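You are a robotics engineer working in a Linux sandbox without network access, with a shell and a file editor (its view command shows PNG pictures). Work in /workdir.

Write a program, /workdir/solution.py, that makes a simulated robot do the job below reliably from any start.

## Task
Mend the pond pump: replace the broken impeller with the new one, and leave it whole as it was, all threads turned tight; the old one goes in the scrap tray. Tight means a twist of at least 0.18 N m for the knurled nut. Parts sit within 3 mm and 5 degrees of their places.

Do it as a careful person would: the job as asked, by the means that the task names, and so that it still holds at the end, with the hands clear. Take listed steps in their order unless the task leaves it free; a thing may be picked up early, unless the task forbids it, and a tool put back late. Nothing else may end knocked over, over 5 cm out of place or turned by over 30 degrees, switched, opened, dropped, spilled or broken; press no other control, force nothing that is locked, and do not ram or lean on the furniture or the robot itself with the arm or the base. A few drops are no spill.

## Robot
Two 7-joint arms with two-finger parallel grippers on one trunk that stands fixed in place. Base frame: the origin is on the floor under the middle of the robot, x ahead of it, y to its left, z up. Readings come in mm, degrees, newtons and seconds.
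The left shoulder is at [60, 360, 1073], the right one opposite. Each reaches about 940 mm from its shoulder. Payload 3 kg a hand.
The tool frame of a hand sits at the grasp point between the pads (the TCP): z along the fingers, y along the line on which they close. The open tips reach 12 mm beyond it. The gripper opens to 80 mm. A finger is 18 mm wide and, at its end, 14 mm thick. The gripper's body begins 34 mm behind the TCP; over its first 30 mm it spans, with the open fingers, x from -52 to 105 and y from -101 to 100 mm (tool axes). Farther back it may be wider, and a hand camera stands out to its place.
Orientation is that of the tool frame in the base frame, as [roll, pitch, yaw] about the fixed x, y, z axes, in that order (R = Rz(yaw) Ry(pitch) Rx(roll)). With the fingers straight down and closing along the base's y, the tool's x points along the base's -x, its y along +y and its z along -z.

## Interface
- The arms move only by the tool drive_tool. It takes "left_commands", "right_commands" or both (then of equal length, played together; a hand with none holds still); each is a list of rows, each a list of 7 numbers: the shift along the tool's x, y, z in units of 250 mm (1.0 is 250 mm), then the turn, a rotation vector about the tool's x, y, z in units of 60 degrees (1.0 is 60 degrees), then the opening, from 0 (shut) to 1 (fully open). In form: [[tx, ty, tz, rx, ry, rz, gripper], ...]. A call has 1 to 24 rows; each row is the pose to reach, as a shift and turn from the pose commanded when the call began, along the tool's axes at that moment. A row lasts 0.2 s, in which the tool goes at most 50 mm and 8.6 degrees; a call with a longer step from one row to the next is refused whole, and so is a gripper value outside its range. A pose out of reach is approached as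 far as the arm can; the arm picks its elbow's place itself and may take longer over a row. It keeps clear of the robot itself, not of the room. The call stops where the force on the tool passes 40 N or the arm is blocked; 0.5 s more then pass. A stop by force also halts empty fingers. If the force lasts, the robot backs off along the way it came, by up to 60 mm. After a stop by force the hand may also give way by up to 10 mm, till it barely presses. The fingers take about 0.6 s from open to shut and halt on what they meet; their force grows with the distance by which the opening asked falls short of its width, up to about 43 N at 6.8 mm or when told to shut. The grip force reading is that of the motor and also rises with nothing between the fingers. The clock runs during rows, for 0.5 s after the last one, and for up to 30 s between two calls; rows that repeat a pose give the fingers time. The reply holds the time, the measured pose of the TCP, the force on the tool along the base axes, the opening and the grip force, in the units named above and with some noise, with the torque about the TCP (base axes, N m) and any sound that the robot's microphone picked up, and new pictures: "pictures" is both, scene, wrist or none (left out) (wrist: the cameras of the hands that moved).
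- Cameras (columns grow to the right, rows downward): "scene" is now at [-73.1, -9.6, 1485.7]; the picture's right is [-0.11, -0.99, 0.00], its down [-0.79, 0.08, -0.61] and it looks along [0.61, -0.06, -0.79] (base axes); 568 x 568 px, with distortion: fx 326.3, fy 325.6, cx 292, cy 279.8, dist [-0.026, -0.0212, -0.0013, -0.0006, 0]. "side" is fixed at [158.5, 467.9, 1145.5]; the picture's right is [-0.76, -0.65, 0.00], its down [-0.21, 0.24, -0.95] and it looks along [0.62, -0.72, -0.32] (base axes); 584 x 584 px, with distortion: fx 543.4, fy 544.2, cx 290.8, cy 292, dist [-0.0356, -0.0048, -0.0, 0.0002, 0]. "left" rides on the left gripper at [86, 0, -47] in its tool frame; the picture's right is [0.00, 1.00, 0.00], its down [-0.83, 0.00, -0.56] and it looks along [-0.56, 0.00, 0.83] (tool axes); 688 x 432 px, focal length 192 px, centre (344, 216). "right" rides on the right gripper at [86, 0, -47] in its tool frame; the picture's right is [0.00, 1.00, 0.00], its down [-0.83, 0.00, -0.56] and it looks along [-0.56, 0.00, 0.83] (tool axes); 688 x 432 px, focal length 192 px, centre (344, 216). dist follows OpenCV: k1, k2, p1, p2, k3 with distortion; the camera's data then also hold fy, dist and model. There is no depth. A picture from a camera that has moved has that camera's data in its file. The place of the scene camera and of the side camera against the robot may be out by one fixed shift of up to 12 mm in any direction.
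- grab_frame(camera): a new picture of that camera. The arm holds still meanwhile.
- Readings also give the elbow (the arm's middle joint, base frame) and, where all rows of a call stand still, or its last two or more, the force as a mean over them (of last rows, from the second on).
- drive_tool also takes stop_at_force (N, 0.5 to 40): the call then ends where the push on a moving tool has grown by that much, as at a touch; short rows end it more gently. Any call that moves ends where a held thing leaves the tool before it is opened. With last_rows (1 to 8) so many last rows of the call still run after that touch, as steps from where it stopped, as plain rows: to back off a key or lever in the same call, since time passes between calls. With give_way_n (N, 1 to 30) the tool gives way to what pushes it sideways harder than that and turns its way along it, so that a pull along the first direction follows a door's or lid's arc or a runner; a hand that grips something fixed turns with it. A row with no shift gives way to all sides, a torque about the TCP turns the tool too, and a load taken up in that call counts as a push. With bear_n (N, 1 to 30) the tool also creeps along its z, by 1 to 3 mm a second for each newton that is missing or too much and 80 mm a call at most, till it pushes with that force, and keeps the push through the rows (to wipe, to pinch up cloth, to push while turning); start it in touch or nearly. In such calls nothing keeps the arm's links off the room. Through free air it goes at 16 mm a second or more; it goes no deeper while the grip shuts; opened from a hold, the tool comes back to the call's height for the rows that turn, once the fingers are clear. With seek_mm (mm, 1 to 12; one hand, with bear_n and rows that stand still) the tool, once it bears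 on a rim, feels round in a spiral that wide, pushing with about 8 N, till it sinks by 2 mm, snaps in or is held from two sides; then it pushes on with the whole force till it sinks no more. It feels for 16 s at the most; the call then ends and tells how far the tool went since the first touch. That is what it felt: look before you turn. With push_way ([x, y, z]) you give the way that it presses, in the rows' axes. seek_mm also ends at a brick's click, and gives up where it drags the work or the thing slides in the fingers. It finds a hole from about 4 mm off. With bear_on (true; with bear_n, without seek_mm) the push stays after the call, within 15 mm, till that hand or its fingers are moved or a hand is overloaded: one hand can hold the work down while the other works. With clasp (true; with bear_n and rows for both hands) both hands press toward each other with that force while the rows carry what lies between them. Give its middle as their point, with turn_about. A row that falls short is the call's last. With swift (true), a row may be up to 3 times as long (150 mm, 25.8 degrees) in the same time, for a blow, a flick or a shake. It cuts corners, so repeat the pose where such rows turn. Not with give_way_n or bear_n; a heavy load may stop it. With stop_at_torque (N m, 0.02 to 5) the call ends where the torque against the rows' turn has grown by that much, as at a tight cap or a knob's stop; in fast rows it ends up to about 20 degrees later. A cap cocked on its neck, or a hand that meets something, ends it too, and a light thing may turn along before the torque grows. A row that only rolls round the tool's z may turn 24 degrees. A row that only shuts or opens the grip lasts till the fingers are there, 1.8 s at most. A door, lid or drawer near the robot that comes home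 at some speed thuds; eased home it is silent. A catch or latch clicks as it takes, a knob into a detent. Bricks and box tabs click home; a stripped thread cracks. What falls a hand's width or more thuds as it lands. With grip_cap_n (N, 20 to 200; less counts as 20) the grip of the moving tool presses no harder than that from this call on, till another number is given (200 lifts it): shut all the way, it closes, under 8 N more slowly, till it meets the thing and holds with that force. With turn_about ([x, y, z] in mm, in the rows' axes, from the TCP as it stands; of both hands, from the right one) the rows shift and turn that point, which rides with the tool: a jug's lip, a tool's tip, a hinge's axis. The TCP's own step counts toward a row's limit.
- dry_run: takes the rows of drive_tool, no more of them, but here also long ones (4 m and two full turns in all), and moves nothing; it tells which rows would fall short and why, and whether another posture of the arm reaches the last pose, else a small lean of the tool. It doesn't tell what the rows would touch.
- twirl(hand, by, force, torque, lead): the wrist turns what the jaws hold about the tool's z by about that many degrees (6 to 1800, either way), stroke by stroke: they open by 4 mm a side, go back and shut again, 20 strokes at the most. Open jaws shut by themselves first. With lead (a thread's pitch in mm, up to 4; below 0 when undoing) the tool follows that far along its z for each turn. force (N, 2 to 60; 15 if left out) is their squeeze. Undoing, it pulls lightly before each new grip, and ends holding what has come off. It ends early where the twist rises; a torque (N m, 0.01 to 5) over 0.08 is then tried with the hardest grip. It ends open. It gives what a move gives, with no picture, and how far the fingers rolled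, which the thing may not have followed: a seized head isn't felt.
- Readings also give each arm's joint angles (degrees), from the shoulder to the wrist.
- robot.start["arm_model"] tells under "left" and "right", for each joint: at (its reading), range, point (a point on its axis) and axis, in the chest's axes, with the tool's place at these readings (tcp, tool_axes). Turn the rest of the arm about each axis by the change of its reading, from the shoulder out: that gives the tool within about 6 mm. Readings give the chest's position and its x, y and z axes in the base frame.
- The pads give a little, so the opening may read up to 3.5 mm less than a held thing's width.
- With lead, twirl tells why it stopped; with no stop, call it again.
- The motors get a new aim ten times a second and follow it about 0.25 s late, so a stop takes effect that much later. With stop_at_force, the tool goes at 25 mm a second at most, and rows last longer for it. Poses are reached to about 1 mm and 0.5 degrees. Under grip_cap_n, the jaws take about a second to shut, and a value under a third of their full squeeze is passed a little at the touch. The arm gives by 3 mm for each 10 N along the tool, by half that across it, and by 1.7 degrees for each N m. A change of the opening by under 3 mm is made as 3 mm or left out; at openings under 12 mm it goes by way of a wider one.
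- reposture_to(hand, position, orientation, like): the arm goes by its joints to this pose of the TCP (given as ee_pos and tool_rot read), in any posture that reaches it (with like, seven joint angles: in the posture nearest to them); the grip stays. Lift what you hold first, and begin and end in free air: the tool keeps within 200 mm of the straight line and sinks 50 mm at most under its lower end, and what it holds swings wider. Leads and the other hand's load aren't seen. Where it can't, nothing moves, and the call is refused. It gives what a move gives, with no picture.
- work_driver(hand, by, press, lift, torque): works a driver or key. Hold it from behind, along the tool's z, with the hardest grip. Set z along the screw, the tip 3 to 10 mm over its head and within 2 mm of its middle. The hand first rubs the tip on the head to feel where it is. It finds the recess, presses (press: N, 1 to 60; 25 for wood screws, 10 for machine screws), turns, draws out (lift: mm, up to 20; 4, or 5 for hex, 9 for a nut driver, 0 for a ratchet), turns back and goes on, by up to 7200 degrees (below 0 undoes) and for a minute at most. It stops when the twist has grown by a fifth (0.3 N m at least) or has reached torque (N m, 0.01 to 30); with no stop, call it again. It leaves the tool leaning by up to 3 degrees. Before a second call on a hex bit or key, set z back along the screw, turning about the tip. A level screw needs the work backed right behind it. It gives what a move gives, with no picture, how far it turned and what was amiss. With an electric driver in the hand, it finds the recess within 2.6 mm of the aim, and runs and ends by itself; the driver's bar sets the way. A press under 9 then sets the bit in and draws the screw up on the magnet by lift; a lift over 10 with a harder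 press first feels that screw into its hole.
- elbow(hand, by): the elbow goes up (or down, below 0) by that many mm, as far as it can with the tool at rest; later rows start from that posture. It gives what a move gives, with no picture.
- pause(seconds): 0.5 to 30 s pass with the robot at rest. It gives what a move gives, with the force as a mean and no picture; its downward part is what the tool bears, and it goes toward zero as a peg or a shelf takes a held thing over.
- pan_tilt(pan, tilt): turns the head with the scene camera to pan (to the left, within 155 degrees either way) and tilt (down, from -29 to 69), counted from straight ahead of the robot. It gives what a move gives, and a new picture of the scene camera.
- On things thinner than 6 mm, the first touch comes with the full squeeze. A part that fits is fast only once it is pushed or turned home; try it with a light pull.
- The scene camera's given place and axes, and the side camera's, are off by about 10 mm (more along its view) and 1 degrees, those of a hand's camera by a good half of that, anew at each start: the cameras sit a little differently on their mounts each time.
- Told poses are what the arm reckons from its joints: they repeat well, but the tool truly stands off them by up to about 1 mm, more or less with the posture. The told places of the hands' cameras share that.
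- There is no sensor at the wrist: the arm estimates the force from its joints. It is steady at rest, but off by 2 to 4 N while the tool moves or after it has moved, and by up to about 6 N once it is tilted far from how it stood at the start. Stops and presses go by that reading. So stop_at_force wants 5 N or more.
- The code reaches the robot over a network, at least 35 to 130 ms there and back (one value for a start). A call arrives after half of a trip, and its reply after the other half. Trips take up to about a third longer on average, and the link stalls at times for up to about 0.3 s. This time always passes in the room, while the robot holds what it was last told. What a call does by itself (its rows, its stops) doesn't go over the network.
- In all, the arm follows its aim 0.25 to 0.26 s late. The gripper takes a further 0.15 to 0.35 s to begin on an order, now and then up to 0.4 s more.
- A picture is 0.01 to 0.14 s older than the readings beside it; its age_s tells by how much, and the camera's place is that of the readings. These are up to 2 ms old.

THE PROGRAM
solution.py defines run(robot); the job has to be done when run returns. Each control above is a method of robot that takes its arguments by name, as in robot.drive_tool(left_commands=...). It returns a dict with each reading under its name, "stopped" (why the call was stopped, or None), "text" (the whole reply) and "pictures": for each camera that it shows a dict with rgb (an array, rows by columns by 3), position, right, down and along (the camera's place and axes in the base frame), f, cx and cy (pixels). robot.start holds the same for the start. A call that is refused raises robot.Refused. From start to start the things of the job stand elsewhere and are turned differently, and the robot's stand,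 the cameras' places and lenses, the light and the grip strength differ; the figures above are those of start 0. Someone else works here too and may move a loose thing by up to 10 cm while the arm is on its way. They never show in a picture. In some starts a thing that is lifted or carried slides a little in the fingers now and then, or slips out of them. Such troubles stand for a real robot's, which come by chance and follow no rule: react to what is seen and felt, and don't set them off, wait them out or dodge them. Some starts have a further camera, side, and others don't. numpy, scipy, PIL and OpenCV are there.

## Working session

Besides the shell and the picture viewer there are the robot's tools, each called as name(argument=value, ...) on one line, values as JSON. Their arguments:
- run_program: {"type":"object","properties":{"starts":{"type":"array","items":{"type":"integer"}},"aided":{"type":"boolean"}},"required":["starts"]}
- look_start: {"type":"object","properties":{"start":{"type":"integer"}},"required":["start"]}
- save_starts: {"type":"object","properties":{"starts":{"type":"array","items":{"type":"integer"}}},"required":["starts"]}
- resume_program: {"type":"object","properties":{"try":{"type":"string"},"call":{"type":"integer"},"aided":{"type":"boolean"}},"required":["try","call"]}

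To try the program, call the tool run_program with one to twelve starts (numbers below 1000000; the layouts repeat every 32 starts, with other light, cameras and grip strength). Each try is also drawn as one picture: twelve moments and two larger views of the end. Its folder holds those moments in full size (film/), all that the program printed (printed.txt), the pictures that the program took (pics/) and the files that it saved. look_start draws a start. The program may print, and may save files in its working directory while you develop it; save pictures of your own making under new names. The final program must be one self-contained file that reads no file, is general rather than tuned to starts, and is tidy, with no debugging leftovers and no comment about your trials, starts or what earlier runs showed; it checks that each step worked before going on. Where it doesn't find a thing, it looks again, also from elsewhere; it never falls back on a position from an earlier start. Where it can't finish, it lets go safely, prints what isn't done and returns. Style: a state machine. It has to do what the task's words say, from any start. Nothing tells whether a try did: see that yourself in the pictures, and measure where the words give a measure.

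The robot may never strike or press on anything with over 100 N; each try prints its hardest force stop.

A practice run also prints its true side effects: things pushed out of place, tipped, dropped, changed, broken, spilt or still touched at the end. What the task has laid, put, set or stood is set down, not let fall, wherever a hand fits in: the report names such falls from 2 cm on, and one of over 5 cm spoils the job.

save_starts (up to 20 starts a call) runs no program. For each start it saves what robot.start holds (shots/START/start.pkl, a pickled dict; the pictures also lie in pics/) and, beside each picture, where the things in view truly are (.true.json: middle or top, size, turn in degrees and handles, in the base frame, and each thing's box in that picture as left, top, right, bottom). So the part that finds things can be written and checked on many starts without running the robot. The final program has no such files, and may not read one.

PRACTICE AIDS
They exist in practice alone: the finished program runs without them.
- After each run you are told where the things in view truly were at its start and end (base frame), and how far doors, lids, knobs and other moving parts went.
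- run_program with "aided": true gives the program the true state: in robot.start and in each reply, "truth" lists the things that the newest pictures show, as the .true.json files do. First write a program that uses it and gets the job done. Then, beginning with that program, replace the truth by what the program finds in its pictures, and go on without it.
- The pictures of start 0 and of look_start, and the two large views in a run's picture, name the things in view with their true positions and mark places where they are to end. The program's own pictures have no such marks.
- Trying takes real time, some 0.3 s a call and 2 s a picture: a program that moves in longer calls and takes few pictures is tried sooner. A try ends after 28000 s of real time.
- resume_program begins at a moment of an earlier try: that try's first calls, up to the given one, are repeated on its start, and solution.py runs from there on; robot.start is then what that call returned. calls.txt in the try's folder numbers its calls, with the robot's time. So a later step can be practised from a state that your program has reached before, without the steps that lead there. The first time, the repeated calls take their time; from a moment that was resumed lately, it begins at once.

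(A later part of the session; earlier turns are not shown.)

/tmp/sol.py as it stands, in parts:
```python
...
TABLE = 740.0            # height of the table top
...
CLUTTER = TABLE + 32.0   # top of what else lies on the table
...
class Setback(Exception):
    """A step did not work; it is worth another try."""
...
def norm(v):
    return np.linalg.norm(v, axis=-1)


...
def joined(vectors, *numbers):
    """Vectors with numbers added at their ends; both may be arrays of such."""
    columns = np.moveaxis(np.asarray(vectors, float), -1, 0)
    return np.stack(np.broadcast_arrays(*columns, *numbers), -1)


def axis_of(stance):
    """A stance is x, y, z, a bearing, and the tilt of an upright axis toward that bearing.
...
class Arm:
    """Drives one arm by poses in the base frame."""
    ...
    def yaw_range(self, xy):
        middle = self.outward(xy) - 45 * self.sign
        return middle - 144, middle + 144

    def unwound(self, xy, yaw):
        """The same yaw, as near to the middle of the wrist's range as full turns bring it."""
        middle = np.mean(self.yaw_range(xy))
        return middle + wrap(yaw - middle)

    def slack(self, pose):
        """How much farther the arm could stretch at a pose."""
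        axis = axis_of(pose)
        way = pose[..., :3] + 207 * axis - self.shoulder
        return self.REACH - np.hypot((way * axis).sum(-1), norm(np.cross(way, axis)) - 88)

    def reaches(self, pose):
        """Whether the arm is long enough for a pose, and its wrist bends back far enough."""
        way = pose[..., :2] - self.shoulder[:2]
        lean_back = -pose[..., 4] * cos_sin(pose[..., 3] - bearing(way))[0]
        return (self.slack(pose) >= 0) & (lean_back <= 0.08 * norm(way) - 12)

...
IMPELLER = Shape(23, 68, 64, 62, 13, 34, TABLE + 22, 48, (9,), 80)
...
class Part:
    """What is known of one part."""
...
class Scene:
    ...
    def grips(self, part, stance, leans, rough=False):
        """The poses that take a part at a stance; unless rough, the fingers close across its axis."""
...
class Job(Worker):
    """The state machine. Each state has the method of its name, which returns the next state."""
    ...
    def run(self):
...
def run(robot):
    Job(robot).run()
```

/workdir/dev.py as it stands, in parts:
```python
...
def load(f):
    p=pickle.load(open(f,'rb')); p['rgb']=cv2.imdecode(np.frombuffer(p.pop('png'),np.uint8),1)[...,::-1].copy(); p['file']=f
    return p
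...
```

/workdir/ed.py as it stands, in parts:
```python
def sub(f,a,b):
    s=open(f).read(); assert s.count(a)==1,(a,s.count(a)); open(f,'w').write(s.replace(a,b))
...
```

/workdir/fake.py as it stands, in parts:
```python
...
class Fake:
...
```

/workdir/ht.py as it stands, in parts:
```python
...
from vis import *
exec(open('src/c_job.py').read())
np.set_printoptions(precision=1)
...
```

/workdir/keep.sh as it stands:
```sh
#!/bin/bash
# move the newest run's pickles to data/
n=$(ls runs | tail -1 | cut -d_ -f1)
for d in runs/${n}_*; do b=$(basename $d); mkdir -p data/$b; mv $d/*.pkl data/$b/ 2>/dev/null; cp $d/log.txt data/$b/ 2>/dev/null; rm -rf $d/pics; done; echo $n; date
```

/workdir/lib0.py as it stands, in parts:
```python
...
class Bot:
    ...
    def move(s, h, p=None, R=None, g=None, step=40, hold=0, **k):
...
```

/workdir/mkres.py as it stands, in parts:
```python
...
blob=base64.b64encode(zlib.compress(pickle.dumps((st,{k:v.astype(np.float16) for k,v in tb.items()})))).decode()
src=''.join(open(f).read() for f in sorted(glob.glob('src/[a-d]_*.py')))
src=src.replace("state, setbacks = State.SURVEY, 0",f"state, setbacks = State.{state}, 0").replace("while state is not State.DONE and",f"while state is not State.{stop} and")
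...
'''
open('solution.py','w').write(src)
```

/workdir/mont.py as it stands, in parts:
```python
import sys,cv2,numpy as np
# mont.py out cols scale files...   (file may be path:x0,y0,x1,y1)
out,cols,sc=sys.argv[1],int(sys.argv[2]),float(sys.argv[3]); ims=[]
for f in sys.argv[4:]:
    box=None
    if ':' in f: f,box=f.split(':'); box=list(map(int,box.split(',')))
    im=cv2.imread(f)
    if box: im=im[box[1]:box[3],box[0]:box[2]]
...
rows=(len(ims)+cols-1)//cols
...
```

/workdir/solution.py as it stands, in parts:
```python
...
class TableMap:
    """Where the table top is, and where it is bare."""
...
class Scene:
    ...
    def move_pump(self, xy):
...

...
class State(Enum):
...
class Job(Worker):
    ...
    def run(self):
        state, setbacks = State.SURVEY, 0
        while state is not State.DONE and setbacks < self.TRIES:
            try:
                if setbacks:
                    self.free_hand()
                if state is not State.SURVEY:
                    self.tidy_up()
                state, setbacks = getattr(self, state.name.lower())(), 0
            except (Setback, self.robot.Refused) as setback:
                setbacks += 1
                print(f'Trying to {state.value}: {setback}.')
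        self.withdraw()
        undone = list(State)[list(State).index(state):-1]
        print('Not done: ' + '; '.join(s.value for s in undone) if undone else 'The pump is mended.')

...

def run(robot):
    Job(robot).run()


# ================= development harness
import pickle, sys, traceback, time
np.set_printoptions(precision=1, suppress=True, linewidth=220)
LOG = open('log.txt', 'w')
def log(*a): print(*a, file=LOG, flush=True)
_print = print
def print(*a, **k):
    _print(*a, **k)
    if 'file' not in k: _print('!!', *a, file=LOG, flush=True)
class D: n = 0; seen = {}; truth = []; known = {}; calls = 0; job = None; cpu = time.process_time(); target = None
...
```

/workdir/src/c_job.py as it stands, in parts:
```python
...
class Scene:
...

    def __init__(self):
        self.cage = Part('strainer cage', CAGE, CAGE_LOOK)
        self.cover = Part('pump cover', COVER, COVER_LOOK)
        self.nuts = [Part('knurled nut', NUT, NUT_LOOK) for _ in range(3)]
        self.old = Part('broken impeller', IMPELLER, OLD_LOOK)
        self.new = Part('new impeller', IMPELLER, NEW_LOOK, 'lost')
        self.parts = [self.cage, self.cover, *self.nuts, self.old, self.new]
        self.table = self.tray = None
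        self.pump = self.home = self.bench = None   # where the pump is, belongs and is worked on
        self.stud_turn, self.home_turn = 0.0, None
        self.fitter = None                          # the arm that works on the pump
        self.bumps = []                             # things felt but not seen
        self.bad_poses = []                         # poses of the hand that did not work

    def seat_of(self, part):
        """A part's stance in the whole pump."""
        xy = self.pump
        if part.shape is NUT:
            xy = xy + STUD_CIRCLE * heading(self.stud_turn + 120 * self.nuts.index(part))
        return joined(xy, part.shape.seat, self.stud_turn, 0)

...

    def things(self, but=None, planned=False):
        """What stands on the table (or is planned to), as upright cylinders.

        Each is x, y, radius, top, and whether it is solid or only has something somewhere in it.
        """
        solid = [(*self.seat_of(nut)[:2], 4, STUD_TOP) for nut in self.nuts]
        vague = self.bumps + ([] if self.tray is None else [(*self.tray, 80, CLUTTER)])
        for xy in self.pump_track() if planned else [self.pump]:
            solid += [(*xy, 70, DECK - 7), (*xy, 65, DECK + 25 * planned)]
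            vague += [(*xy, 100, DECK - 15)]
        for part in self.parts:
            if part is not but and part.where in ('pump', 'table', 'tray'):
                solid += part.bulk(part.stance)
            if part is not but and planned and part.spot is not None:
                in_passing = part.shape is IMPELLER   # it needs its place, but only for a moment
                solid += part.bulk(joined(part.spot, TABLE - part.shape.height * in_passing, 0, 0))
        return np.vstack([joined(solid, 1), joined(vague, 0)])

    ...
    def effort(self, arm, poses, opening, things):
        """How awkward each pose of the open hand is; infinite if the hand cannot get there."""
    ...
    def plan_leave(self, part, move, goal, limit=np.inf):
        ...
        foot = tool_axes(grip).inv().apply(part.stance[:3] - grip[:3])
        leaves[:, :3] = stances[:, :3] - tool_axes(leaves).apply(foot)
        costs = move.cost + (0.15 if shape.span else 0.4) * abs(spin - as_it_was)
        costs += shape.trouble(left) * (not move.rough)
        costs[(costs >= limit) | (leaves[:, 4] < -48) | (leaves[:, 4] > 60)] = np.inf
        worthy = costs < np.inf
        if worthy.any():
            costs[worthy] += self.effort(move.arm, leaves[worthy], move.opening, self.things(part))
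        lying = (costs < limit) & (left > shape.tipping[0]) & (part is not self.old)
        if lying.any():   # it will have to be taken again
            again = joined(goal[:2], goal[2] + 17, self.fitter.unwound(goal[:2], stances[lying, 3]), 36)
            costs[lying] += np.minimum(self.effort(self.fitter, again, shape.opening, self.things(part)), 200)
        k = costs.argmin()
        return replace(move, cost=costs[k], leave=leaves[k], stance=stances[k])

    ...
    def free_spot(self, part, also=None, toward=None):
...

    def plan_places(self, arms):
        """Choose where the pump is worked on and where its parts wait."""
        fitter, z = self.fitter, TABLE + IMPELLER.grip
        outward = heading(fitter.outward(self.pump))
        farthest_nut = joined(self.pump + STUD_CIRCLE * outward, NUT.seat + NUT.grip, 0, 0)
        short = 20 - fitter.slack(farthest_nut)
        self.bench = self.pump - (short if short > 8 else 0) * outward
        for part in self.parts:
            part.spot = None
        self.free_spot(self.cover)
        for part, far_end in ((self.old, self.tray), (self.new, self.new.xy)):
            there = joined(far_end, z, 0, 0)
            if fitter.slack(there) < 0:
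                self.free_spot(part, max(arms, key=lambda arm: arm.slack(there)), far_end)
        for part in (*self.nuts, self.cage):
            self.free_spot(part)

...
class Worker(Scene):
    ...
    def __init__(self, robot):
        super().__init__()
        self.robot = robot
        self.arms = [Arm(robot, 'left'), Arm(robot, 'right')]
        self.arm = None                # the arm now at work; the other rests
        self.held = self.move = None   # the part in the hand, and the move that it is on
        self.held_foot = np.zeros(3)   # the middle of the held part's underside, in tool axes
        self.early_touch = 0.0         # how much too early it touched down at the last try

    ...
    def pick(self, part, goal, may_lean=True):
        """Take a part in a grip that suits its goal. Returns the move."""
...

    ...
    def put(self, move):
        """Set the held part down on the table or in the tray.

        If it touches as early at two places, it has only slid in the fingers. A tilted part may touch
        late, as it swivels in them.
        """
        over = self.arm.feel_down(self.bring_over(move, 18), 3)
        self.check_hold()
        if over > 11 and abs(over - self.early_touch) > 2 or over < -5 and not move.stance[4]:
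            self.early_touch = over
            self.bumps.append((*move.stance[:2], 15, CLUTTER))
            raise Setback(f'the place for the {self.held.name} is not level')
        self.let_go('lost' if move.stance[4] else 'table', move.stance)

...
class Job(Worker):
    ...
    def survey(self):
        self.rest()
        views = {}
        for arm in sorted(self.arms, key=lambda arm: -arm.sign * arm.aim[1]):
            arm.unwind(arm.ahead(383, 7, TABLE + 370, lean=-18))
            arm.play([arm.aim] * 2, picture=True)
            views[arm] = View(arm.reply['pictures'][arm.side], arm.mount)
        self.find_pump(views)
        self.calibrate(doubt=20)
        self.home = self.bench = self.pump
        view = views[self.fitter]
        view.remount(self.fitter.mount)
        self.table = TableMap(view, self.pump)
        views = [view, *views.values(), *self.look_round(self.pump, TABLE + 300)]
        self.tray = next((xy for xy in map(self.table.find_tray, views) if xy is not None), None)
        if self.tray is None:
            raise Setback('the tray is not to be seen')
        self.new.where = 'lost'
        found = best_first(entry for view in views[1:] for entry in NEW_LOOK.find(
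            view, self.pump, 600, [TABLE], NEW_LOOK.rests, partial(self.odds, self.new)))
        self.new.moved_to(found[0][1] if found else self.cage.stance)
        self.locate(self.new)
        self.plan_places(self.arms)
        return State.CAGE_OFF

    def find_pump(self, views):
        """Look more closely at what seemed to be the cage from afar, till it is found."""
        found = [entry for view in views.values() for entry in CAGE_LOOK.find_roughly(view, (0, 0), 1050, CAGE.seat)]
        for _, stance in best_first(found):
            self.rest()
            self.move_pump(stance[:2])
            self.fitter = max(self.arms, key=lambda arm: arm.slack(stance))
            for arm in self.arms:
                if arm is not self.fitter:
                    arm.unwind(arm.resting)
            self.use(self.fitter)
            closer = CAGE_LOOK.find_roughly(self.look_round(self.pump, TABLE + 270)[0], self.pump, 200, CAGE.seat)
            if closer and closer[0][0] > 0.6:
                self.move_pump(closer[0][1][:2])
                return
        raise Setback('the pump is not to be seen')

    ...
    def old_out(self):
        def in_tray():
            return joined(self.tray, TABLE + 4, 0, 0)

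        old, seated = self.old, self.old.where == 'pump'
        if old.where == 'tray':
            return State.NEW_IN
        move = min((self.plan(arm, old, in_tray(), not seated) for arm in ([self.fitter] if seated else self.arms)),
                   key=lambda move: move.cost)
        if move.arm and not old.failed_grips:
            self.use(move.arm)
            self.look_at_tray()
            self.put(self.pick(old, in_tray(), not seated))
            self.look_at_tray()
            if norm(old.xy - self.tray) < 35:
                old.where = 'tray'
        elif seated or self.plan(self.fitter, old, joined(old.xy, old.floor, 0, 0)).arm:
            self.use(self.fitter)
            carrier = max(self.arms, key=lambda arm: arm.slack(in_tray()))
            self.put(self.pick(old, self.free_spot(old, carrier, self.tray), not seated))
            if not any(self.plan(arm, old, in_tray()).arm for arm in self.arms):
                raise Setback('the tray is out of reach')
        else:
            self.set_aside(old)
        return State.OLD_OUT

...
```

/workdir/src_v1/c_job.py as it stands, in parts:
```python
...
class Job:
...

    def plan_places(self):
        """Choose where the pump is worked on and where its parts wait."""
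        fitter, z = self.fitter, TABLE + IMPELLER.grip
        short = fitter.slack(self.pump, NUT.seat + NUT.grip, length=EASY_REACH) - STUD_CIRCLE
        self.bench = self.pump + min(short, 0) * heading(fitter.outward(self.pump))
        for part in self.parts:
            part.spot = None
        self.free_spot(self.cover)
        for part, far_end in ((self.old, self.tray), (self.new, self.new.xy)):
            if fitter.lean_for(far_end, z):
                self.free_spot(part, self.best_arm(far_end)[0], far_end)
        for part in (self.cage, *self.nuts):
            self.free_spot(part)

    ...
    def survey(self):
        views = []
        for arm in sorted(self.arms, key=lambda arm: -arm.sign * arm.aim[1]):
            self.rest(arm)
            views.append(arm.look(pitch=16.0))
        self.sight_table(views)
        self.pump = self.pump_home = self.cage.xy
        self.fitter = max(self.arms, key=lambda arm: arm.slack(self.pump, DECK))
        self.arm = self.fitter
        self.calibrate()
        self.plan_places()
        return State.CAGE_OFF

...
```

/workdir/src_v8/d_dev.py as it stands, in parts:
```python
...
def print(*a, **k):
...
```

```bash
cd /workdir && python3 - <<'E'
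from ed import sub
C='src/c_job.py'
sub(C,"""    def __init__(self):
        self.cage = Part(""","""    def __init__(self, arms):
        self.arms = arms
        self.cage = Part(""")
sub(C,"""        super().__init__()
        self.robot = robot
        self.arms = [Arm(robot, 'left'), Arm(robot, 'right')]
""","""        super().__init__([Arm(robot, 'left'), Arm(robot, 'right')])
        self.robot = robot
""")
sub(C,"""    def seat_of(self, part):
""","""    def nearer_arm(self, xy):
        return min(self.arms, key=lambda arm: norm(xy - arm.shoulder[:2]))

    def seat_of(self, part):
""")
sub(C,"""        lying = (costs < limit) & (left > shape.tipping[0]) & (part is not self.old)
        if lying.any():   # it will have to be taken again
            again = joined(goal[:2], goal[2] + 17, self.fitter.unwound(goal[:2], stances[lying, 3]), 36)
            costs[lying] += np.minimum(self.effort(self.fitter, again, shape.opening, self.things(part)), 200)
""","""        lying = (costs < limit) & (left > shape.tipping[0]) & (goal[2] == TABLE)
        if lying.any():   # it will have to be taken again
            taker = self.nearer_arm(self.tray) if part is self.old else self.fitter
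            again = joined(goal[:2], TABLE + 17, taker.unwound(goal[:2], stances[lying, 3]), 36)
            costs[lying] += np.minimum(self.effort(taker, again, shape.opening, self.things(part)), 200)
""")
sub(C,"def plan_places(self, arms):","def plan_places(self):")
sub(C,"self.plan_places(self.arms)","self.plan_places()")
sub(C,"""            there = joined(far_end, z, 0, 0)
            if fitter.slack(there) < 0:
                self.free_spot(part, max(arms, key=lambda arm: arm.slack(there)), far_end)
""","""            if fitter.slack(joined(far_end, TABLE + IMPELLER.grip, 0, 0)) < 0:
                self.free_spot(part, self.nearer_arm(far_end), far_end)
""")
sub(C,"        fitter, z = self.fitter, TABLE + IMPELLER.grip\n","        fitter = self.fitter\n")
sub(C,"self.fitter = max(self.arms, key=lambda arm: arm.slack(stance))","self.fitter = self.nearer_arm(self.pump)")
sub(C,"""            carrier = max(self.arms, key=lambda arm: arm.slack(in_tray()))
            self.put(self.pick(old, self.free_spot(old, carrier, self.tray), not seated))
""","""            self.put(self.pick(old, self.free_spot(old, self.nearer_arm(self.tray), self.tray), not seated))
""")
E
time ./ff.sh 0 64 0.2 | tail -1;  cat /tmp/f1.txt /tmp/f2.txt | awk '/^[0-9]+ OK/{p=0} /^[0-9]+ FAIL/{p=1} p' | cut -c1-160
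```

```text
Still running in the background as job /tmp/bash_jobs.1000/8860403468da (pid 23366).
```

```bash
cat /tmp/bash_jobs.1000/8860403468da/stdout /tmp/bash_jobs.1000/8860403468da/stderr
```

```text
57 OK
26 FAIL 439 calls 99 pics 901s cpu 18
      (slip cage to [615.9 385.4 740.  -54.6   0. ]) @cage_off.put.bring_over.travel
      (moved nut to [ 773.6    8.9  756.6 -171.1  180. ]) @nuts_on.screw_down.reach_round_nut.reach_round.creep
      (slip nut to [920.9  56.8 752.5  24.3  90. ]) @nuts_on.install.set_aside.put.bring_over.travel
      Trying to take the cage off: the strainer cage slipped out of the fingers.
      Trying to turn the nuts tight: the knurled nut is not where it was.
      Trying to turn the nuts tight: the knurled nut slipped out of the fingers.
      Trying to turn the nuts tight: the knurled nut is out of reach.
      Not done: turn the nuts tight; slide the pump back to its place; press the cage on
34 FAIL 318 calls 78 pics 646s cpu 10
      (moved new to [609.5 225.6 740.  -40.4   0. ]) @survey
      (slip nut to [837.9 279.  756.6  75.5 180. ]) @nuts_off.put.bring_over.travel
      (slip cover to [674.2 -47.9 740.   48.6   0. ]) @cover_off.put.bring_over.travel
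      hand hits cover @free_hand.jaws
      (slip old to [619.1  52.8 784.2  34.3 125. ]) @old_out.put.bring_over.travel
      Trying to undo the nuts: the knurled nut slipped out of the fingers.
      Trying to take the cover off: the pump cover slipped out of the fingers.
      Trying to put the broken impeller in the tray: the broken impeller slipped out of the fingers.
      Trying to put the broken impeller in the tray: the tray is out of reach.
      Not done: put the broken impeller in the tray; seat the new impeller; seat the cover; turn the nuts tight; slide the pump back to its place; press the
35 FAIL 175 calls 57 pics 378s cpu 9
      (moved cage to [ 745.1 -535.6  740.   -84.8    0. ]) @nuts_off.unscrew.stroke
      (slip nut to [856.5 -65.6 745.1 145.4  47. ]) @nuts_off.put.bring_over.travel
      Trying to undo the nuts: the knurled nut slipped out of the fingers.
      Trying to undo the nuts: the knurled nut is out of reach.
      Not done: undo the nuts; take the cover off; put the broken impeller in the tray; seat the new impeller; seat the cover; turn the nuts tight; slide th
40 FAIL 186 calls 62 pics 412s cpu 11
      (slip nut to [793.8 -20.9 752.5 -51.7  90. ]) @nuts_off.put.bring_over.travel
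      (moved new to [634.3 259.4 740.   39.5   0. ]) @tidy_up.locate.examine.scan.look_round.look.travel
      Trying to undo the nuts: the knurled nut slipped out of the fingers.
      Trying to undo the nuts: the knurled nut is out of reach.
      Not done: undo the nuts; take the cover off; put the broken impeller in the tray; seat the new impeller; seat the cover; turn the nuts tight; slide th
45 FAIL 302 calls 87 pics 651s cpu 7
      (slip cover to [739.7 -42.7 740.  -59.6   0. ]) @cover_off.put.bring_over.travel
      (moved nut to [679.  360.4 745.1 152.5  47. ]) @old_out.use.calibrate.look_round.look.travel
      (slip cover to [869.3   9.7 740.   -6.7   0. ]) @cover_on.install.bring_over.travel
      Trying to take the cover off: the pump cover slipped out of the fingers.
      Trying to seat the cover: the pump cover slipped out of the fingers.
      Trying to seat the cover: the pump cover is out of reach.
      Not done: seat the cover; turn the nuts tight; slide the pump back to its place; press the cage on
51 FAIL 363 calls 102 pics 792s cpu 30
      (moved new to [805.9 185.5 784.2 144.5 125. ]) @nuts_off.unscrew.stroke
      nut hits new @nuts_off.put.bring_over.travel
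      (slip nut to [791.8  35.2 756.6 -57.6 180. ]) @nuts_on.install.bring_over.travel
      Trying to seat the new impeller: the new impeller is not where it was.
      Trying to turn the nuts tight: the knurled nut slipped out of the fingers.
      Trying to turn the nuts tight: the knurled nut is out of reach.
      Not done: turn the nuts tight; slide the pump back to its place; press the cage on
56 FAIL 249 calls 75 pics 559s cpu 9
      (moved new to [949.  154.6 784.2 -95.2 125. ]) @survey
      (slip nut to [ 679.4   -1.6  756.6 -121.4  180. ]) @nuts_off.unscrew.rise
      Trying to undo the nuts: the knurled nut slipped out of the fingers.
      Trying to seat the new impeller: the new impeller is out of reach.
      Not done: seat the new impeller; seat the cover; turn the nuts tight; slide the pump back to its place; press the cage on

real	9m50.454s
user	17m7.254s
sys	0m10.499s
```

```bash
cd /workdir && python3 fake.py "[34]" 0.2 v > /tmp/v10.txt;  grep -n -A90 "slip old to" /tmp/v10.txt | grep  "shut_on\|let_go.jaws\|Trying" | head -30 | cut -c1-170; cat > /tmp/q3.py <<'E'
import sys,io,contextlib; sys.path.insert(0,'/workdir'); import fake; from fake import *
W=fake.W=Fake(34,0.2,False); j=W.job=Job(W)
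with contextlib.redirect_stdout(io.StringIO()): j.run()
o=j.old; print(o.stance,o.where,j.tray,j.pump); print([(p.name,p.stance) for p in j.parts])
a=j.arms[1]
g=j.grips(o,o.stance,np.arange(-48,61,4)); e=j.effort(a,g,34,j.things(o)); ok=axis_of(g)@axis_of(o.stance)>=-0.25
lo,hi=a.yaw_range(o.xy); print(lo,hi)
for p,c,k in zip(g,e,ok):
    if k and lo<p[3]<hi: print(p,round(c) if c<1e9 else c,a.slack(p).round(),a.reaches(p))
E
python3 /tmp/q3.py
```

```text
204-Trying to put the broken impeller in the tray: the broken impeller slipped out of the fingers.
218-210 450 l old_out.pick.shut_on.jaws [641.1  66.2 755. ] [ 64.3 -16.   -0. ] 13 
221-213 455 l old_out.put.let_go.jaws [641.   57.8 755. ] [ 64.3 -16.   -0. ] 80.0 
223-Trying to put the broken impeller in the tray: the tray is out of reach.
236-227 480 l old_out.pick.shut_on.jaws [641.2  58.3 754.6] [ 64.3 -12.   -0. ] 13 
239-230 485 l old_out.put.let_go.jaws [641.1  58.3 754.6] [ 64.3 -12.   -0. ] 80.0 
241-Trying to put the broken impeller in the tray: the tray is out of reach.
254-244 511 l old_out.pick.shut_on.jaws [641.2  58.3 754.6] [ 64.2 -12.    0. ] 13 
257-247 515 l old_out.put.let_go.jaws [641.2  58.3 754.6] [ 64.2 -12.    0. ] 80.0 
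259-Trying to put the broken impeller in the tray: the tray is out of reach.
272-261 541 l old_out.pick.shut_on.jaws [641.2  58.4 754.6] [ 64.3 -12.   -0. ] 13 
275-264 545 l old_out.put.let_go.jaws [641.2  58.4 754.6] [ 64.3 -12.   -0. ] 80.0 
277-Trying to put the broken impeller in the tray: the tray is out of reach.
290-278 571 l old_out.pick.shut_on.jaws [641.2  58.4 754.6] [ 64.3 -12.    0. ] 13 
[619.   44.3 784.2  34.3 125. ] lost [ 822. -138.] [743.9 161.4]
[('strainer cage', array([770., 508., 740., -18.,   0.])), ('pump cover', array([674.2, -48. , 740. , -18. ,   0. ])), ('knurled nut', array([ 778.,  372.,  740., -108.,    0.])), ('knurled nut', array([837.9, 279.2, 756.6, -18. , 180. ])), ('knurled nut', array([650., 380., 740.,  12.,   0.])), ('broken impeller', array([619. ,  44.3, 784.2,  34.3, 125. ])), ('new impeller', array([609.5, 225.5, 740. ,   0. ,   0. ]))]
-63.22042250550366 224.77957749449632
[663.5  74.7 755.6  34.3  24. ] inf -55.0 False
[664.1  75.1 755.8  34.3  28. ] inf -72.0 False
[664.8  75.5 755.9  34.3  32. ] inf -88.0 False
[665.4  75.9 756.   34.3  36. ] inf -104.0 False
[666.1  76.4 756.   34.3  40. ] inf -121.0 False
[666.8  76.9 755.9  34.3  44. ] inf -137.0 False
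[667.5  77.4 755.7  34.3  48. ] inf -153.0 False
[668.2  77.9 755.5  34.3  52. ] inf -169.0 False
[669.   78.4 755.2  34.3  56. ] inf -184.0 False
[669.8  78.9 754.8  34.3  60. ] inf -199.0 False
[667.5  77.4 755.7 214.3 -48. ] inf -153.0 False
[666.8  76.9 755.9 214.3 -44. ] inf -137.0 False
[666.1  76.4 756.  214.3 -40. ] inf -121.0 False
[665.4  75.9 756.  214.3 -36. ] inf -104.0 False
[664.8  75.5 755.9 214.3 -32. ] inf -88.0 False
[664.1  75.1 755.8 214.3 -28. ] inf -72.0 False
[663.5  74.7 755.6 214.3 -24. ] inf -55.0 False
```

```bash
cd /workdir && python3 - <<'E'
from ed import sub
C='src/c_job.py'
sub(C,"""                raise Setback('the tray is out of reach')
""","""                self.shun(old.xy)
                raise Setback('the tray is out of reach from there')
""")
sub(C,"""            self.bumps.append((*move.stance[:2], 15, CLUTTER))
""","""            self.shun(move.stance[:2])
""")
sub(C,"""    def things(self, but=None, planned=False):
""","""    def shun(self, xy):
        self.bumps.append((*xy, 15, CLUTTER))

    def things(self, but=None, planned=False):
""")
sub(C,"# things felt but not seen","# places on the table that proved unfit")
E
python3 fake.py "[34,10,6]" 0.2; ./ff.sh 0 32 0
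```

```text
34 OK 564 calls 105 pics 1151s cpu 13
      Trying to put the broken impeller in the tray: the tray is out of reach from there.
10 OK 517 calls 90 pics 1063s cpu 12
6 OK 518 calls 95 pics 1048s cpu 11
21 OK 479 calls 68 pics 976s cpu 11
      hand hits board @new_in.install.set_aside.pick.reach_round
      hand hits board @new_in.install.set_aside.pick.reach_round.creep
      hand hits board @new_in.install.set_aside.pick.shut_on.jaws
32 OK
```

```bash
cd /workdir && sed -n 186,216p runs/038_start4003/calls.txt | tr '\n' ';'; cat > /tmp/mk.py <<'E'
import pickle,base64,zlib,glob,numpy as np
tb=pickle.load(open('/tmp/t4003.pkl','rb'))
blob=base64.b64encode(zlib.compress(pickle.dumps({k:v.astype(np.float16) for k,v in tb.items()}))).decode()
src=''.join(open(f).read() for f in sorted(glob.glob('src/[a-d]_*.py')))
src=src.replace("state, setbacks = State.SURVEY, 0","state, setbacks = State.OLD_OUT, 0").replace("while state is not State.DONE and","while state is not State.NEW_IN and")
src+=f'''
def run(robot):
    import base64,zlib
    tb=pickle.loads(zlib.decompress(base64.b64decode("{blob}")))
    j=D.job=Job(robot)
    j.table=TableMap.__new__(TableMap); vars(j.table).update({{k:v.astype(float) for k,v in tb.items()}})
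    j.arm=j.fitter=j.arms[1]; j.home=j.bench=np.array([756.,-52]); j.move_pump(j.home); j.tray=np.array([811,-291.5]); j.arm.mount=np.array([-1.4,0.7,-9.5,-0.2,0.1,0])
    for p,s in zip(j.parts,[(711,-500,740,0,0),(642,-252,740,0,0),(691,-355,740,0,0),(735,-400,740,0,0),(680,-405,740,0,0),(720,-270,740,0,0),(845,107,740,0,0)]): p.where,p.stance='table',np.array(s,float)
    j.old.where='lost'
    try: j.run()
    except Exception: print(traceback.format_exc())
'''
open('solution.py','w').write(src)
E
python3 /tmp/mk.py
```

```text
186 428.8 s drive_tool;187 430.2 s drive_tool;188 431.1 s drive_tool;189 433.1 s drive_tool;190 434.6 s drive_tool;191 435.7 s drive_tool;192 437.7 s drive_tool;193 440.0 s drive_tool;194 451.1 s drive_tool;195 453.6 s drive_tool;196 456.1 s drive_tool;197 471.3 s drive_tool;198 473.3 s drive_tool;199 474.7 s drive_tool;200 476.6 s drive_tool;201 477.8 s drive_tool;202 478.9 s drive_tool;203 480.1 s drive_tool;204 482.3 s drive_tool;205 484.6 s drive_tool;206 499.0 s drive_tool;207 501.3 s drive_tool;208 503.6 s drive_tool;209 519.5 s drive_tool;210 522.0 s drive_tool;211 523.3 s drive_tool;212 525.3 s drive_tool;213 526.7 s drive_tool;214 528.7 s drive_tool;215 529.9 s drive_tool;216 532.2 s drive_tool;
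```

resume_program(try="038_start4003", call=193)

```text
start 4003: the program ran to its end; ended at 615 s after 52 calls; force stops 0; side effects: none; picture: runs/039_start4003/film.png
truly, at the start (base frame, mm): pump housing middle [772.0, -51.0, 783.0], turned -60.0 degrees; new impeller middle [845.0, 107.0, 774.0], turned -157.0 degrees; pump cover middle [756.0, -52.0, 826.0], turned -60.0 degrees; knurled nut middle [781.0, -8.0, 824.0], turned -60.0 degrees; knurled nut middle [705.0, -52.0, 824.0], turned -60.0 degrees; strainer cage middle [756.0, -52.0, 840.0], turned -60.0 degrees; scrap tray top [807.0, -290.0, 744.0], turned -100.0 degrees
truly, at the end (base frame, mm): pump housing middle [727.0, -72.0, 783.0], turned -61.0 degrees; new impeller middle [845.0, 107.0, 774.0], turned -157.0 degrees; pump cover middle [642.0, -252.0, 756.0], turned -61.0 degrees; knurled nut middle [690.0, -355.0, 748.0], turned -137.0 degrees; knurled nut middle [738.0, -405.0, 748.0], turned -127.0 degrees; knurled nut middle [667.0, -420.0, 748.0], turned 140.0 degrees; strainer cage middle [762.0, -524.0, 777.0], turned -60.0 degrees; broken impeller middle [811.0, -291.0, 765.0], turned -46.0 degrees; scrap tray top [808.0, -290.0, 744.0], turned -100.0 degrees
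Trying to put the broken impeller in the tray: the hand met something beside the broken impeller.
Not done: seat the new impeller; seat the cover; turn the nuts tight; slide the pump back to its place; press the cage on
```

```bash
cd /workdir && ./keep.sh; cat src/[a-c]_*.py > solution.py && cp solution.py final_v9.py && rm -rf src_v9 && cp -r src src_v9 && awk 'length>120{print FILENAME": "FNR}' solution.py; rm -rf runs/038_*/pics
```

```text
039
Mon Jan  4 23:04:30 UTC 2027
```

run_program(starts=[4012,4013,4014,4015,4016,4017,4018,4019,4020,4021,4022,4023])

```text
start 4012: the program ran to its end; ended at 944 s after 473 calls; force stops 0; side effects: none; picture: runs/040_start4012/film.png
truly, at the start (base frame, mm): pump housing middle [753.0, -103.0, 783.0], turned -104.0 degrees; new impeller middle [556.0, -71.0, 774.0], turned 60.0 degrees; pump cover middle [741.0, -93.0, 826.0], turned -104.0 degrees; knurled nut middle [790.0, -79.0, 824.0], turned -104.0 degrees; knurled nut middle [704.0, -58.0, 824.0], turned -104.0 degrees; strainer cage middle [741.0, -93.0, 840.0], turned -104.0 degrees; scrap tray top [712.0, -402.0, 744.0], turned -100.0 degrees; scrap tray middle [712.0, -402.0, 755.0], turned -100.0 degrees; parts board middle [801.0, 121.0, 753.0], turned -100.0 degrees
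truly, at the end (base frame, mm): pump housing middle [753.0, -103.0, 783.0], turned -103.0 degrees; new impeller middle [740.0, -93.0, 796.0], turned 62.0 degrees; pump cover middle [741.0, -93.0, 826.0], turned -103.0 degrees; knurled nut middle [789.0, -78.0, 824.0], turned 128.0 degrees; knurled nut middle [703.0, -58.0, 824.0], turned 61.0 degrees; strainer cage middle [740.0, -93.0, 840.0], turned -103.0 degrees; broken impeller middle [715.0, -404.0, 778.0], turned -105.0 degrees; scrap tray top [712.0, -402.0, 744.0], turned -100.0 degrees
The pump is mended.

start 4013: the program ran to its end; ended at 972 s after 486 calls; force stops 0; side effects: none; picture: runs/040_start4013/film.png
truly, at the start (base frame, mm): pump housing middle [726.0, 91.0, 783.0], turned -80.0 degrees; new impeller middle [707.0, 270.0, 774.0], turned -64.0 degrees; pump cover middle [710.0, 95.0, 826.0], turned -80.0 degrees; knurled nut middle [662.0, 113.0, 824.0], turned -80.0 degrees; strainer cage middle [710.0, 95.0, 840.0], turned -80.0 degrees; scrap tray top [849.0, -148.0, 744.0], turned -93.0 degrees
truly, at the end (base frame, mm): pump housing middle [724.0, 91.0, 783.0], turned -81.0 degrees; new impeller middle [709.0, 95.0, 796.0], turned -65.0 degrees; pump cover middle [709.0, 95.0, 826.0], turned -81.0 degrees; knurled nut middle [661.0, 114.0, 824.0], turned -96.0 degrees; strainer cage middle [709.0, 96.0, 840.0], turned -80.0 degrees; broken impeller middle [855.0, -148.0, 778.0], turned -80.0 degrees; scrap tray top [849.0, -148.0, 744.0], turned -93.0 degrees
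The pump is mended.

start 4014: the program ran to its end; ended at 1044 s after 522 calls; force stops 0; side effects: none; picture: runs/040_start4014/film.png
truly, at the start (base frame, mm): pump housing middle [749.0, 80.0, 783.0], turned -110.0 degrees; new impeller middle [761.0, 410.0, 774.0], turned 128.0 degrees; pump cover middle [738.0, 91.0, 826.0], turned -110.0 degrees; knurled nut middle [720.0, 44.0, 824.0], turned -110.0 degrees; knurled nut middle [706.0, 131.0, 824.0], turned -110.0 degrees; strainer cage middle [738.0, 91.0, 840.0], turned -110.0 degrees; scrap tray top [849.0, -157.0, 744.0], turned -91.0 degrees; parts board middle [863.0, 373.0, 753.0], turned -91.0 degrees; scrap tray middle [849.0, -157.0, 755.0], turned -91.0 degrees
truly, at the end (base frame, mm): pump housing middle [748.0, 81.0, 783.0], turned -110.0 degrees; new impeller middle [737.0, 93.0, 796.0], turned 128.0 degrees; pump cover middle [736.0, 93.0, 826.0], turned -110.0 degrees; knurled nut middle [719.0, 45.0, 824.0], turned 73.0 degrees; knurled nut middle [704.0, 132.0, 824.0], turned -150.0 degrees; strainer cage middle [736.0, 93.0, 840.0], turned -111.0 degrees; broken impeller middle [853.0, -158.0, 778.0], turned -110.0 degrees; scrap tray top [849.0, -157.0, 744.0], turned -91.0 degrees
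The pump is mended.

start 4015: the program ran to its end; ended at 1024 s after 499 calls; force stops 0; side effects: none; picture: runs/040_start4015/film.png
truly, at the start (base frame, mm): pump housing middle [693.0, 142.0, 783.0], turned -79.0 degrees; new impeller middle [659.0, 451.0, 774.0], turned 4.0 degrees; pump cover middle [677.0, 146.0, 826.0], turned -79.0 degrees; knurled nut middle [715.0, 180.0, 824.0], turned -79.0 degrees; knurled nut middle [629.0, 163.0, 824.0], turned -79.0 degrees; strainer cage middle [677.0, 146.0, 840.0], turned -79.0 degrees; scrap tray top [768.0, -196.0, 744.0], turned -88.0 degrees; parts board middle [636.0, 373.0, 753.0], turned -62.0 degrees; scrap tray middle [768.0, -196.0, 755.0], turned -88.0 degrees
truly, at the end (base frame, mm): pump housing middle [692.0, 142.0, 783.0], turned -79.0 degrees; new impeller middle [677.0, 146.0, 796.0], turned -24.0 degrees; pump cover middle [677.0, 146.0, 826.0], turned -79.0 degrees; knurled nut middle [686.0, 96.0, 824.0], turned -152.0 degrees; knurled nut middle [715.0, 180.0, 824.0], turned 121.0 degrees; knurled nut middle [628.0, 162.0, 824.0], turned -110.0 degrees; strainer cage middle [676.0, 146.0, 840.0], turned -79.0 degrees; broken impeller middle [772.0, -198.0, 778.0], turned -79.0 degrees; scrap tray top [768.0, -196.0, 744.0], turned -88.0 degrees; parts board middle [636.0, 373.0, 753.0], turned -62.0 degrees
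Trying to seat the new impeller: the new impeller is not where it was.
The pump is mended.

start 4016: the program ran to its end; ended at 1006 s after 498 calls; force stops 0; side effects: none; picture: runs/040_start4016/film.png
truly, at the start (base frame, mm): pump housing middle [692.0, -55.0, 783.0], turned -85.0 degrees; new impeller middle [712.0, 239.0, 774.0], turned 176.0 degrees; pump cover middle [677.0, -50.0, 826.0], turned -85.0 degrees; knurled nut middle [631.0, -29.0, 824.0], turned -85.0 degrees; strainer cage middle [677.0, -50.0, 840.0], turned -85.0 degrees; scrap tray top [724.0, -320.0, 744.0], turned -99.0 degrees; parts board middle [805.0, 204.0, 753.0], turned -99.0 degrees; scrap tray middle [724.0, -320.0, 755.0], turned -99.0 degrees; leaflet middle [987.0, -10.0, 873.0], turned -97.0 degrees
truly, at the end (base frame, mm): pump housing middle [691.0, -55.0, 783.0], turned -84.0 degrees; new impeller middle [676.0, -50.0, 796.0], turned 176.0 degrees; pump cover middle [676.0, -50.0, 826.0], turned -84.0 degrees; knurled nut middle [629.0, -29.0, 824.0], turned 76.0 degrees; strainer cage middle [676.0, -50.0, 840.0], turned -84.0 degrees; broken impeller middle [727.0, -321.0, 778.0], turned -84.0 degrees; scrap tray top [724.0, -320.0, 744.0], turned -99.0 degrees
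Trying to turn the nuts tight: the knurled nut does not go into its seat.
The pump is mended.

start 4017: the program ran to its end; ended at 974 s after 491 calls; force stops 0; side effects: none; picture: runs/040_start4017/film.png
truly, at the start (base frame, mm): pump housing middle [805.0, 81.0, 783.0], turned -84.0 degrees; new impeller middle [687.0, 324.0, 774.0], turned -143.0 degrees; pump cover middle [790.0, 86.0, 826.0], turned -84.0 degrees; knurled nut middle [831.0, 117.0, 824.0], turned -84.0 degrees; knurled nut middle [743.0, 107.0, 824.0], turned -84.0 degrees; strainer cage middle [790.0, 86.0, 840.0], turned -84.0 degrees; scrap tray top [820.0, -185.0, 744.0], turned -89.0 degrees; parts board middle [811.0, 344.0, 753.0], turned -89.0 degrees
truly, at the end (base frame, mm): pump housing middle [802.0, 82.0, 783.0], turned -83.0 degrees; new impeller middle [787.0, 87.0, 796.0], turned -143.0 degrees; pump cover middle [787.0, 87.0, 826.0], turned -83.0 degrees; knurled nut middle [828.0, 118.0, 824.0], turned 176.0 degrees; knurled nut middle [740.0, 107.0, 824.0], turned -161.0 degrees; strainer cage middle [787.0, 87.0, 840.0], turned -83.0 degrees; broken impeller middle [826.0, -187.0, 778.0], turned -83.0 degrees; scrap tray top [820.0, -185.0, 744.0], turned -89.0 degrees
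The pump is mended.

start 4018: the program ran to its end; ended at 994 s after 486 calls; force stops 0; side effects: none; picture: runs/040_start4018/film.png
truly, at the start (base frame, mm): pump housing middle [778.0, 31.0, 783.0], turned -74.0 degrees; new impeller middle [714.0, 220.0, 774.0], turned 118.0 degrees; pump cover middle [763.0, 34.0, 826.0], turned -74.0 degrees; knurled nut middle [798.0, 70.0, 824.0], turned -74.0 degrees; knurled nut middle [713.0, 46.0, 824.0], turned -74.0 degrees; strainer cage middle [762.0, 34.0, 840.0], turned -74.0 degrees; scrap tray top [763.0, -221.0, 744.0], turned -100.0 degrees; parts board middle [776.0, 224.0, 753.0], turned -76.0 degrees; scrap tray middle [763.0, -221.0, 755.0], turned -100.0 degrees
truly, at the end (base frame, mm): pump housing middle [779.0, 32.0, 783.0], turned -74.0 degrees; new impeller middle [763.0, 34.0, 796.0], turned 119.0 degrees; pump cover middle [763.0, 34.0, 826.0], turned -75.0 degrees; knurled nut middle [798.0, 71.0, 824.0], turned -76.0 degrees; knurled nut middle [713.0, 47.0, 824.0], turned -87.0 degrees; strainer cage middle [763.0, 34.0, 840.0], turned -74.0 degrees; broken impeller middle [767.0, -222.0, 778.0], turned -75.0 degrees; scrap tray top [763.0, -221.0, 744.0], turned -100.0 degrees
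The pump is mended.

start 4019: the program ran to its end; ended at 1004 s after 510 calls; force stops 0; side effects: none; picture: runs/040_start4019/film.png
truly, at the start (base frame, mm): pump housing middle [775.0, 31.0, 783.0], turned -140.0 degrees; new impeller middle [745.0, 251.0, 774.0], turned -117.0 degrees; pump cover middle [771.0, 46.0, 826.0], turned -140.0 degrees; knurled nut middle [732.0, 13.0, 824.0], turned -140.0 degrees; knurled nut middle [762.0, 97.0, 824.0], turned -140.0 degrees; strainer cage middle [771.0, 46.0, 840.0], turned -140.0 degrees; scrap tray top [841.0, -180.0, 744.0], turned -96.0 degrees; scrap tray middle [841.0, -180.0, 755.0], turned -96.0 degrees
truly, at the end (base frame, mm): pump housing middle [774.0, 31.0, 783.0], turned -140.0 degrees; new impeller middle [770.0, 47.0, 796.0], turned -116.0 degrees; pump cover middle [770.0, 46.0, 826.0], turned -139.0 degrees; knurled nut middle [731.0, 14.0, 824.0], turned -147.0 degrees; knurled nut middle [760.0, 97.0, 824.0], turned -170.0 degrees; strainer cage middle [770.0, 47.0, 840.0], turned -140.0 degrees; broken impeller middle [844.0, -182.0, 778.0], turned -141.0 degrees; scrap tray top [841.0, -180.0, 744.0], turned -96.0 degrees
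The pump is mended.

start 4020: the program ran to its end; ended at 1075 s after 549 calls; force stops 0; side effects: none; picture: runs/040_start4020/film.png
truly, at the start (base frame, mm): pump housing middle [791.0, 48.0, 783.0], turned -158.0 degrees; new impeller middle [836.0, 356.0, 774.0], turned 127.0 degrees; pump cover middle [792.0, 64.0, 826.0], turned -158.0 degrees; knurled nut middle [745.0, 44.0, 824.0], turned -158.0 degrees; knurled nut middle [799.0, 114.0, 824.0], turned -158.0 degrees; strainer cage middle [792.0, 64.0, 840.0], turned -158.0 degrees; scrap tray top [799.0, -260.0, 744.0], turned -89.0 degrees; scrap tray middle [799.0, -260.0, 755.0], turned -89.0 degrees; parts board middle [786.0, 270.0, 753.0], turned -89.0 degrees
truly, at the end (base frame, mm): pump housing middle [790.0, 50.0, 783.0], turned -156.0 degrees; new impeller middle [790.0, 66.0, 796.0], turned 103.0 degrees; pump cover middle [790.0, 66.0, 826.0], turned -156.0 degrees; knurled nut middle [743.0, 45.0, 824.0], turned 176.0 degrees; knurled nut middle [831.0, 37.0, 824.0], turned 107.0 degrees; knurled nut middle [795.0, 117.0, 824.0], turned 93.0 degrees; strainer cage middle [790.0, 66.0, 840.0], turned -152.0 degrees; broken impeller middle [803.0, -260.0, 778.0], turned -158.0 degrees; scrap tray top [799.0, -260.0, 744.0], turned -89.0 degrees
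Trying to turn the nuts tight: the knurled nut does not go into its seat.
The pump is mended.

start 4021: the program ran to its end; ended at 1016 s after 337 calls; force stops 0; side effects: none; picture: runs/040_start4021/film.png
truly, at the start (base frame, mm): pump housing middle [725.0, 217.0, 783.0], turned -46.0 degrees; new impeller middle [553.0, 486.0, 765.0], turned -120.0 degrees; pump cover middle [710.0, 212.0, 826.0], turned -46.0 degrees; knurled nut middle [745.0, 175.0, 824.0], turned -46.0 degrees; knurled nut middle [660.0, 200.0, 824.0], turned -46.0 degrees; strainer cage middle [710.0, 212.0, 840.0], turned -46.0 degrees; scrap tray top [829.0, -29.0, 744.0], turned -78.0 degrees; parts board middle [661.0, 515.0, 753.0], turned -71.0 degrees
truly, at the end (base frame, mm): pump housing middle [724.0, 218.0, 783.0], turned -46.0 degrees; new impeller middle [584.0, 548.0, 761.0], turned 66.0 degrees; pump cover middle [754.0, 412.0, 756.0], turned -45.0 degrees; knurled nut middle [634.0, 364.0, 748.0], turned -117.0 degrees; knurled nut middle [618.0, 428.0, 748.0], turned -157.0 degrees; knurled nut middle [577.0, 325.0, 748.0], turned -73.0 degrees; strainer cage middle [655.0, 646.0, 777.0], turned -46.0 degrees; broken impeller middle [832.0, -29.0, 778.0], turned -44.0 degrees; scrap tray top [829.0, -29.0, 744.0], turned -78.0 degrees
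Trying to seat the new impeller: the new impeller slipped out of the fingers.
Trying to seat the new impeller: the new impeller is not to be found.
Trying to seat the new impeller: the new impeller is not to be found.
Trying to seat the new impeller: the new impeller is not to be found.
Trying to seat the new impeller: the new impeller is not to be found.
Trying to seat the new impeller: the new impeller is not to be found.
Trying to seat the new impeller: the new impeller is not to be found.
Trying to seat the new impeller: the new impeller is not to be found.
Not done: seat the new impeller; seat the cover; turn the nuts tight; slide the pump back to its place; press the cage on

start 4022: the program ran to its end; ended at 1188 s after 538 calls; force stops 0; side effects: none; picture: runs/040_start4022/film.png
truly, at the start (base frame, mm): pump housing middle [809.0, -64.0, 783.0], turned -124.0 degrees; new impeller middle [902.0, 203.0, 786.0], turned 58.0 degrees; pump cover middle [800.0, -50.0, 826.0], turned -124.0 degrees; knurled nut middle [772.0, -92.0, 824.0], turned -124.0 degrees; knurled nut middle [778.0, -4.0, 824.0], turned -124.0 degrees; strainer cage middle [800.0, -50.0, 840.0], turned -124.0 degrees; scrap tray top [814.0, -280.0, 744.0], turned -94.0 degrees; scrap tray middle [814.0, -280.0, 755.0], turned -94.0 degrees
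truly, at the end (base frame, mm): pump housing middle [808.0, -64.0, 783.0], turned -122.0 degrees; new impeller middle [799.0, -50.0, 796.0], turned 55.0 degrees; pump cover middle [799.0, -50.0, 826.0], turned -122.0 degrees; knurled nut middle [775.0, -5.0, 824.0], turned 46.0 degrees; strainer cage middle [799.0, -50.0, 840.0], turned -125.0 degrees; broken impeller middle [817.0, -282.0, 778.0], turned -119.0 degrees; scrap tray top [814.0, -280.0, 744.0], turned -94.0 degrees
Trying to take the cage off: the strainer cage slipped out of the fingers.
Trying to turn the nuts tight: the knurled nut is not where it was.
The pump is mended.

start 4023: the program ran to its end; ended at 1042 s after 500 calls; force stops 0; side effects: none; picture: runs/040_start4023/film.png
truly, at the start (base frame, mm): pump housing middle [765.0, 193.0, 783.0], turned -72.0 degrees; new impeller middle [590.0, 468.0, 774.0], turned -4.0 degrees; pump cover middle [749.0, 195.0, 826.0], turned -72.0 degrees; knurled nut middle [783.0, 233.0, 824.0], turned -72.0 degrees; knurled nut middle [699.0, 206.0, 824.0], turned -72.0 degrees; strainer cage middle [749.0, 195.0, 840.0], turned -72.0 degrees; scrap tray top [808.0, -57.0, 744.0], turned -77.0 degrees; parts board middle [688.0, 459.0, 753.0], turned -77.0 degrees; scrap tray middle [808.0, -57.0, 755.0], turned -77.0 degrees
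truly, at the end (base frame, mm): pump housing middle [765.0, 194.0, 783.0], turned -72.0 degrees; new impeller middle [749.0, 196.0, 796.0], turned 0.0 degrees; pump cover middle [750.0, 196.0, 826.0], turned -72.0 degrees; knurled nut middle [783.0, 234.0, 824.0], turned 128.0 degrees; knurled nut middle [699.0, 206.0, 824.0], turned -156.0 degrees; strainer cage middle [749.0, 196.0, 840.0], turned -71.0 degrees; broken impeller middle [811.0, -59.0, 778.0], turned -101.0 degrees; scrap tray top [808.0, -57.0, 744.0], turned -77.0 degrees
Trying to seat the cover: the pump cover slipped out of the fingers.
The pump is mended.
```

```bash
cd /workdir; P=runs/040_start4021/pics; ls $P/*.png | sed 's/.*\///; s/.png//' | tr '\n' ' '; f=$(ls $P/*_left.png | awk -F/ '{n=substr($NF,1,3)+0; if(n>=235) print $0":114,40,574,380"}' | head -20); python3 mont.py /tmp/m.png 5 0.8 $f
```

```text
000_left 000_right 000_scene 000_side 002_left 004_right 009_left 010_left 012_left 013_left 015_left 016_left 017_left 019_left 020_left 022_left 024_left 025_left 026_left 040_left 041_left 043_left 096_left 097_left 146_left 148_left 196_left 207_left 221_right 222_right 223_right 224_right 225_right 226_right 228_right 238_right 245_left 246_left 253_left 255_left 256_left 257_left 258_left 259_left 260_left 262_left 263_left 264_left 265_left 266_left 267_left 269_left 270_left 271_left 272_left 273_left 274_left 275_left 277_left 278_left 279_left 280_left 281_left 282_left 283_left 284_left 286_left 287_left 288_left 289_left 290_left 291_left 292_left 294_left 295_left 296_left 297_left 298_left 299_left 300_left 301_left 302_left 304_left 305_left 306_left 307_left 308_left 309_left 310_left 311_left 313_left 314_left 315_left 316_left 317_left 318_left 319_left 320_left 321_left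 322_left 324_left 325_left 326_left 327_left 328_left 329_left 330_left 331_left 332_left 333_left 335_left 336_left 337_left 338_left 339_left 340_left 341_left 342_left 343_left 345_left 346_left 347_left 348_left 349_left 350_left 351_left 352_left 353_left 354_left 355_left 357_left 358_left 359_left 360_left 361_left 362_left 363_left 364_left 365_left 366_left 368_left 369_left 370_left 371_left 372_left 373_left 374_left 375_left 376_left 377_left 378_left 379_left 380_left 382_left 383_left 384_left 385_left 386_left 387_left 
```

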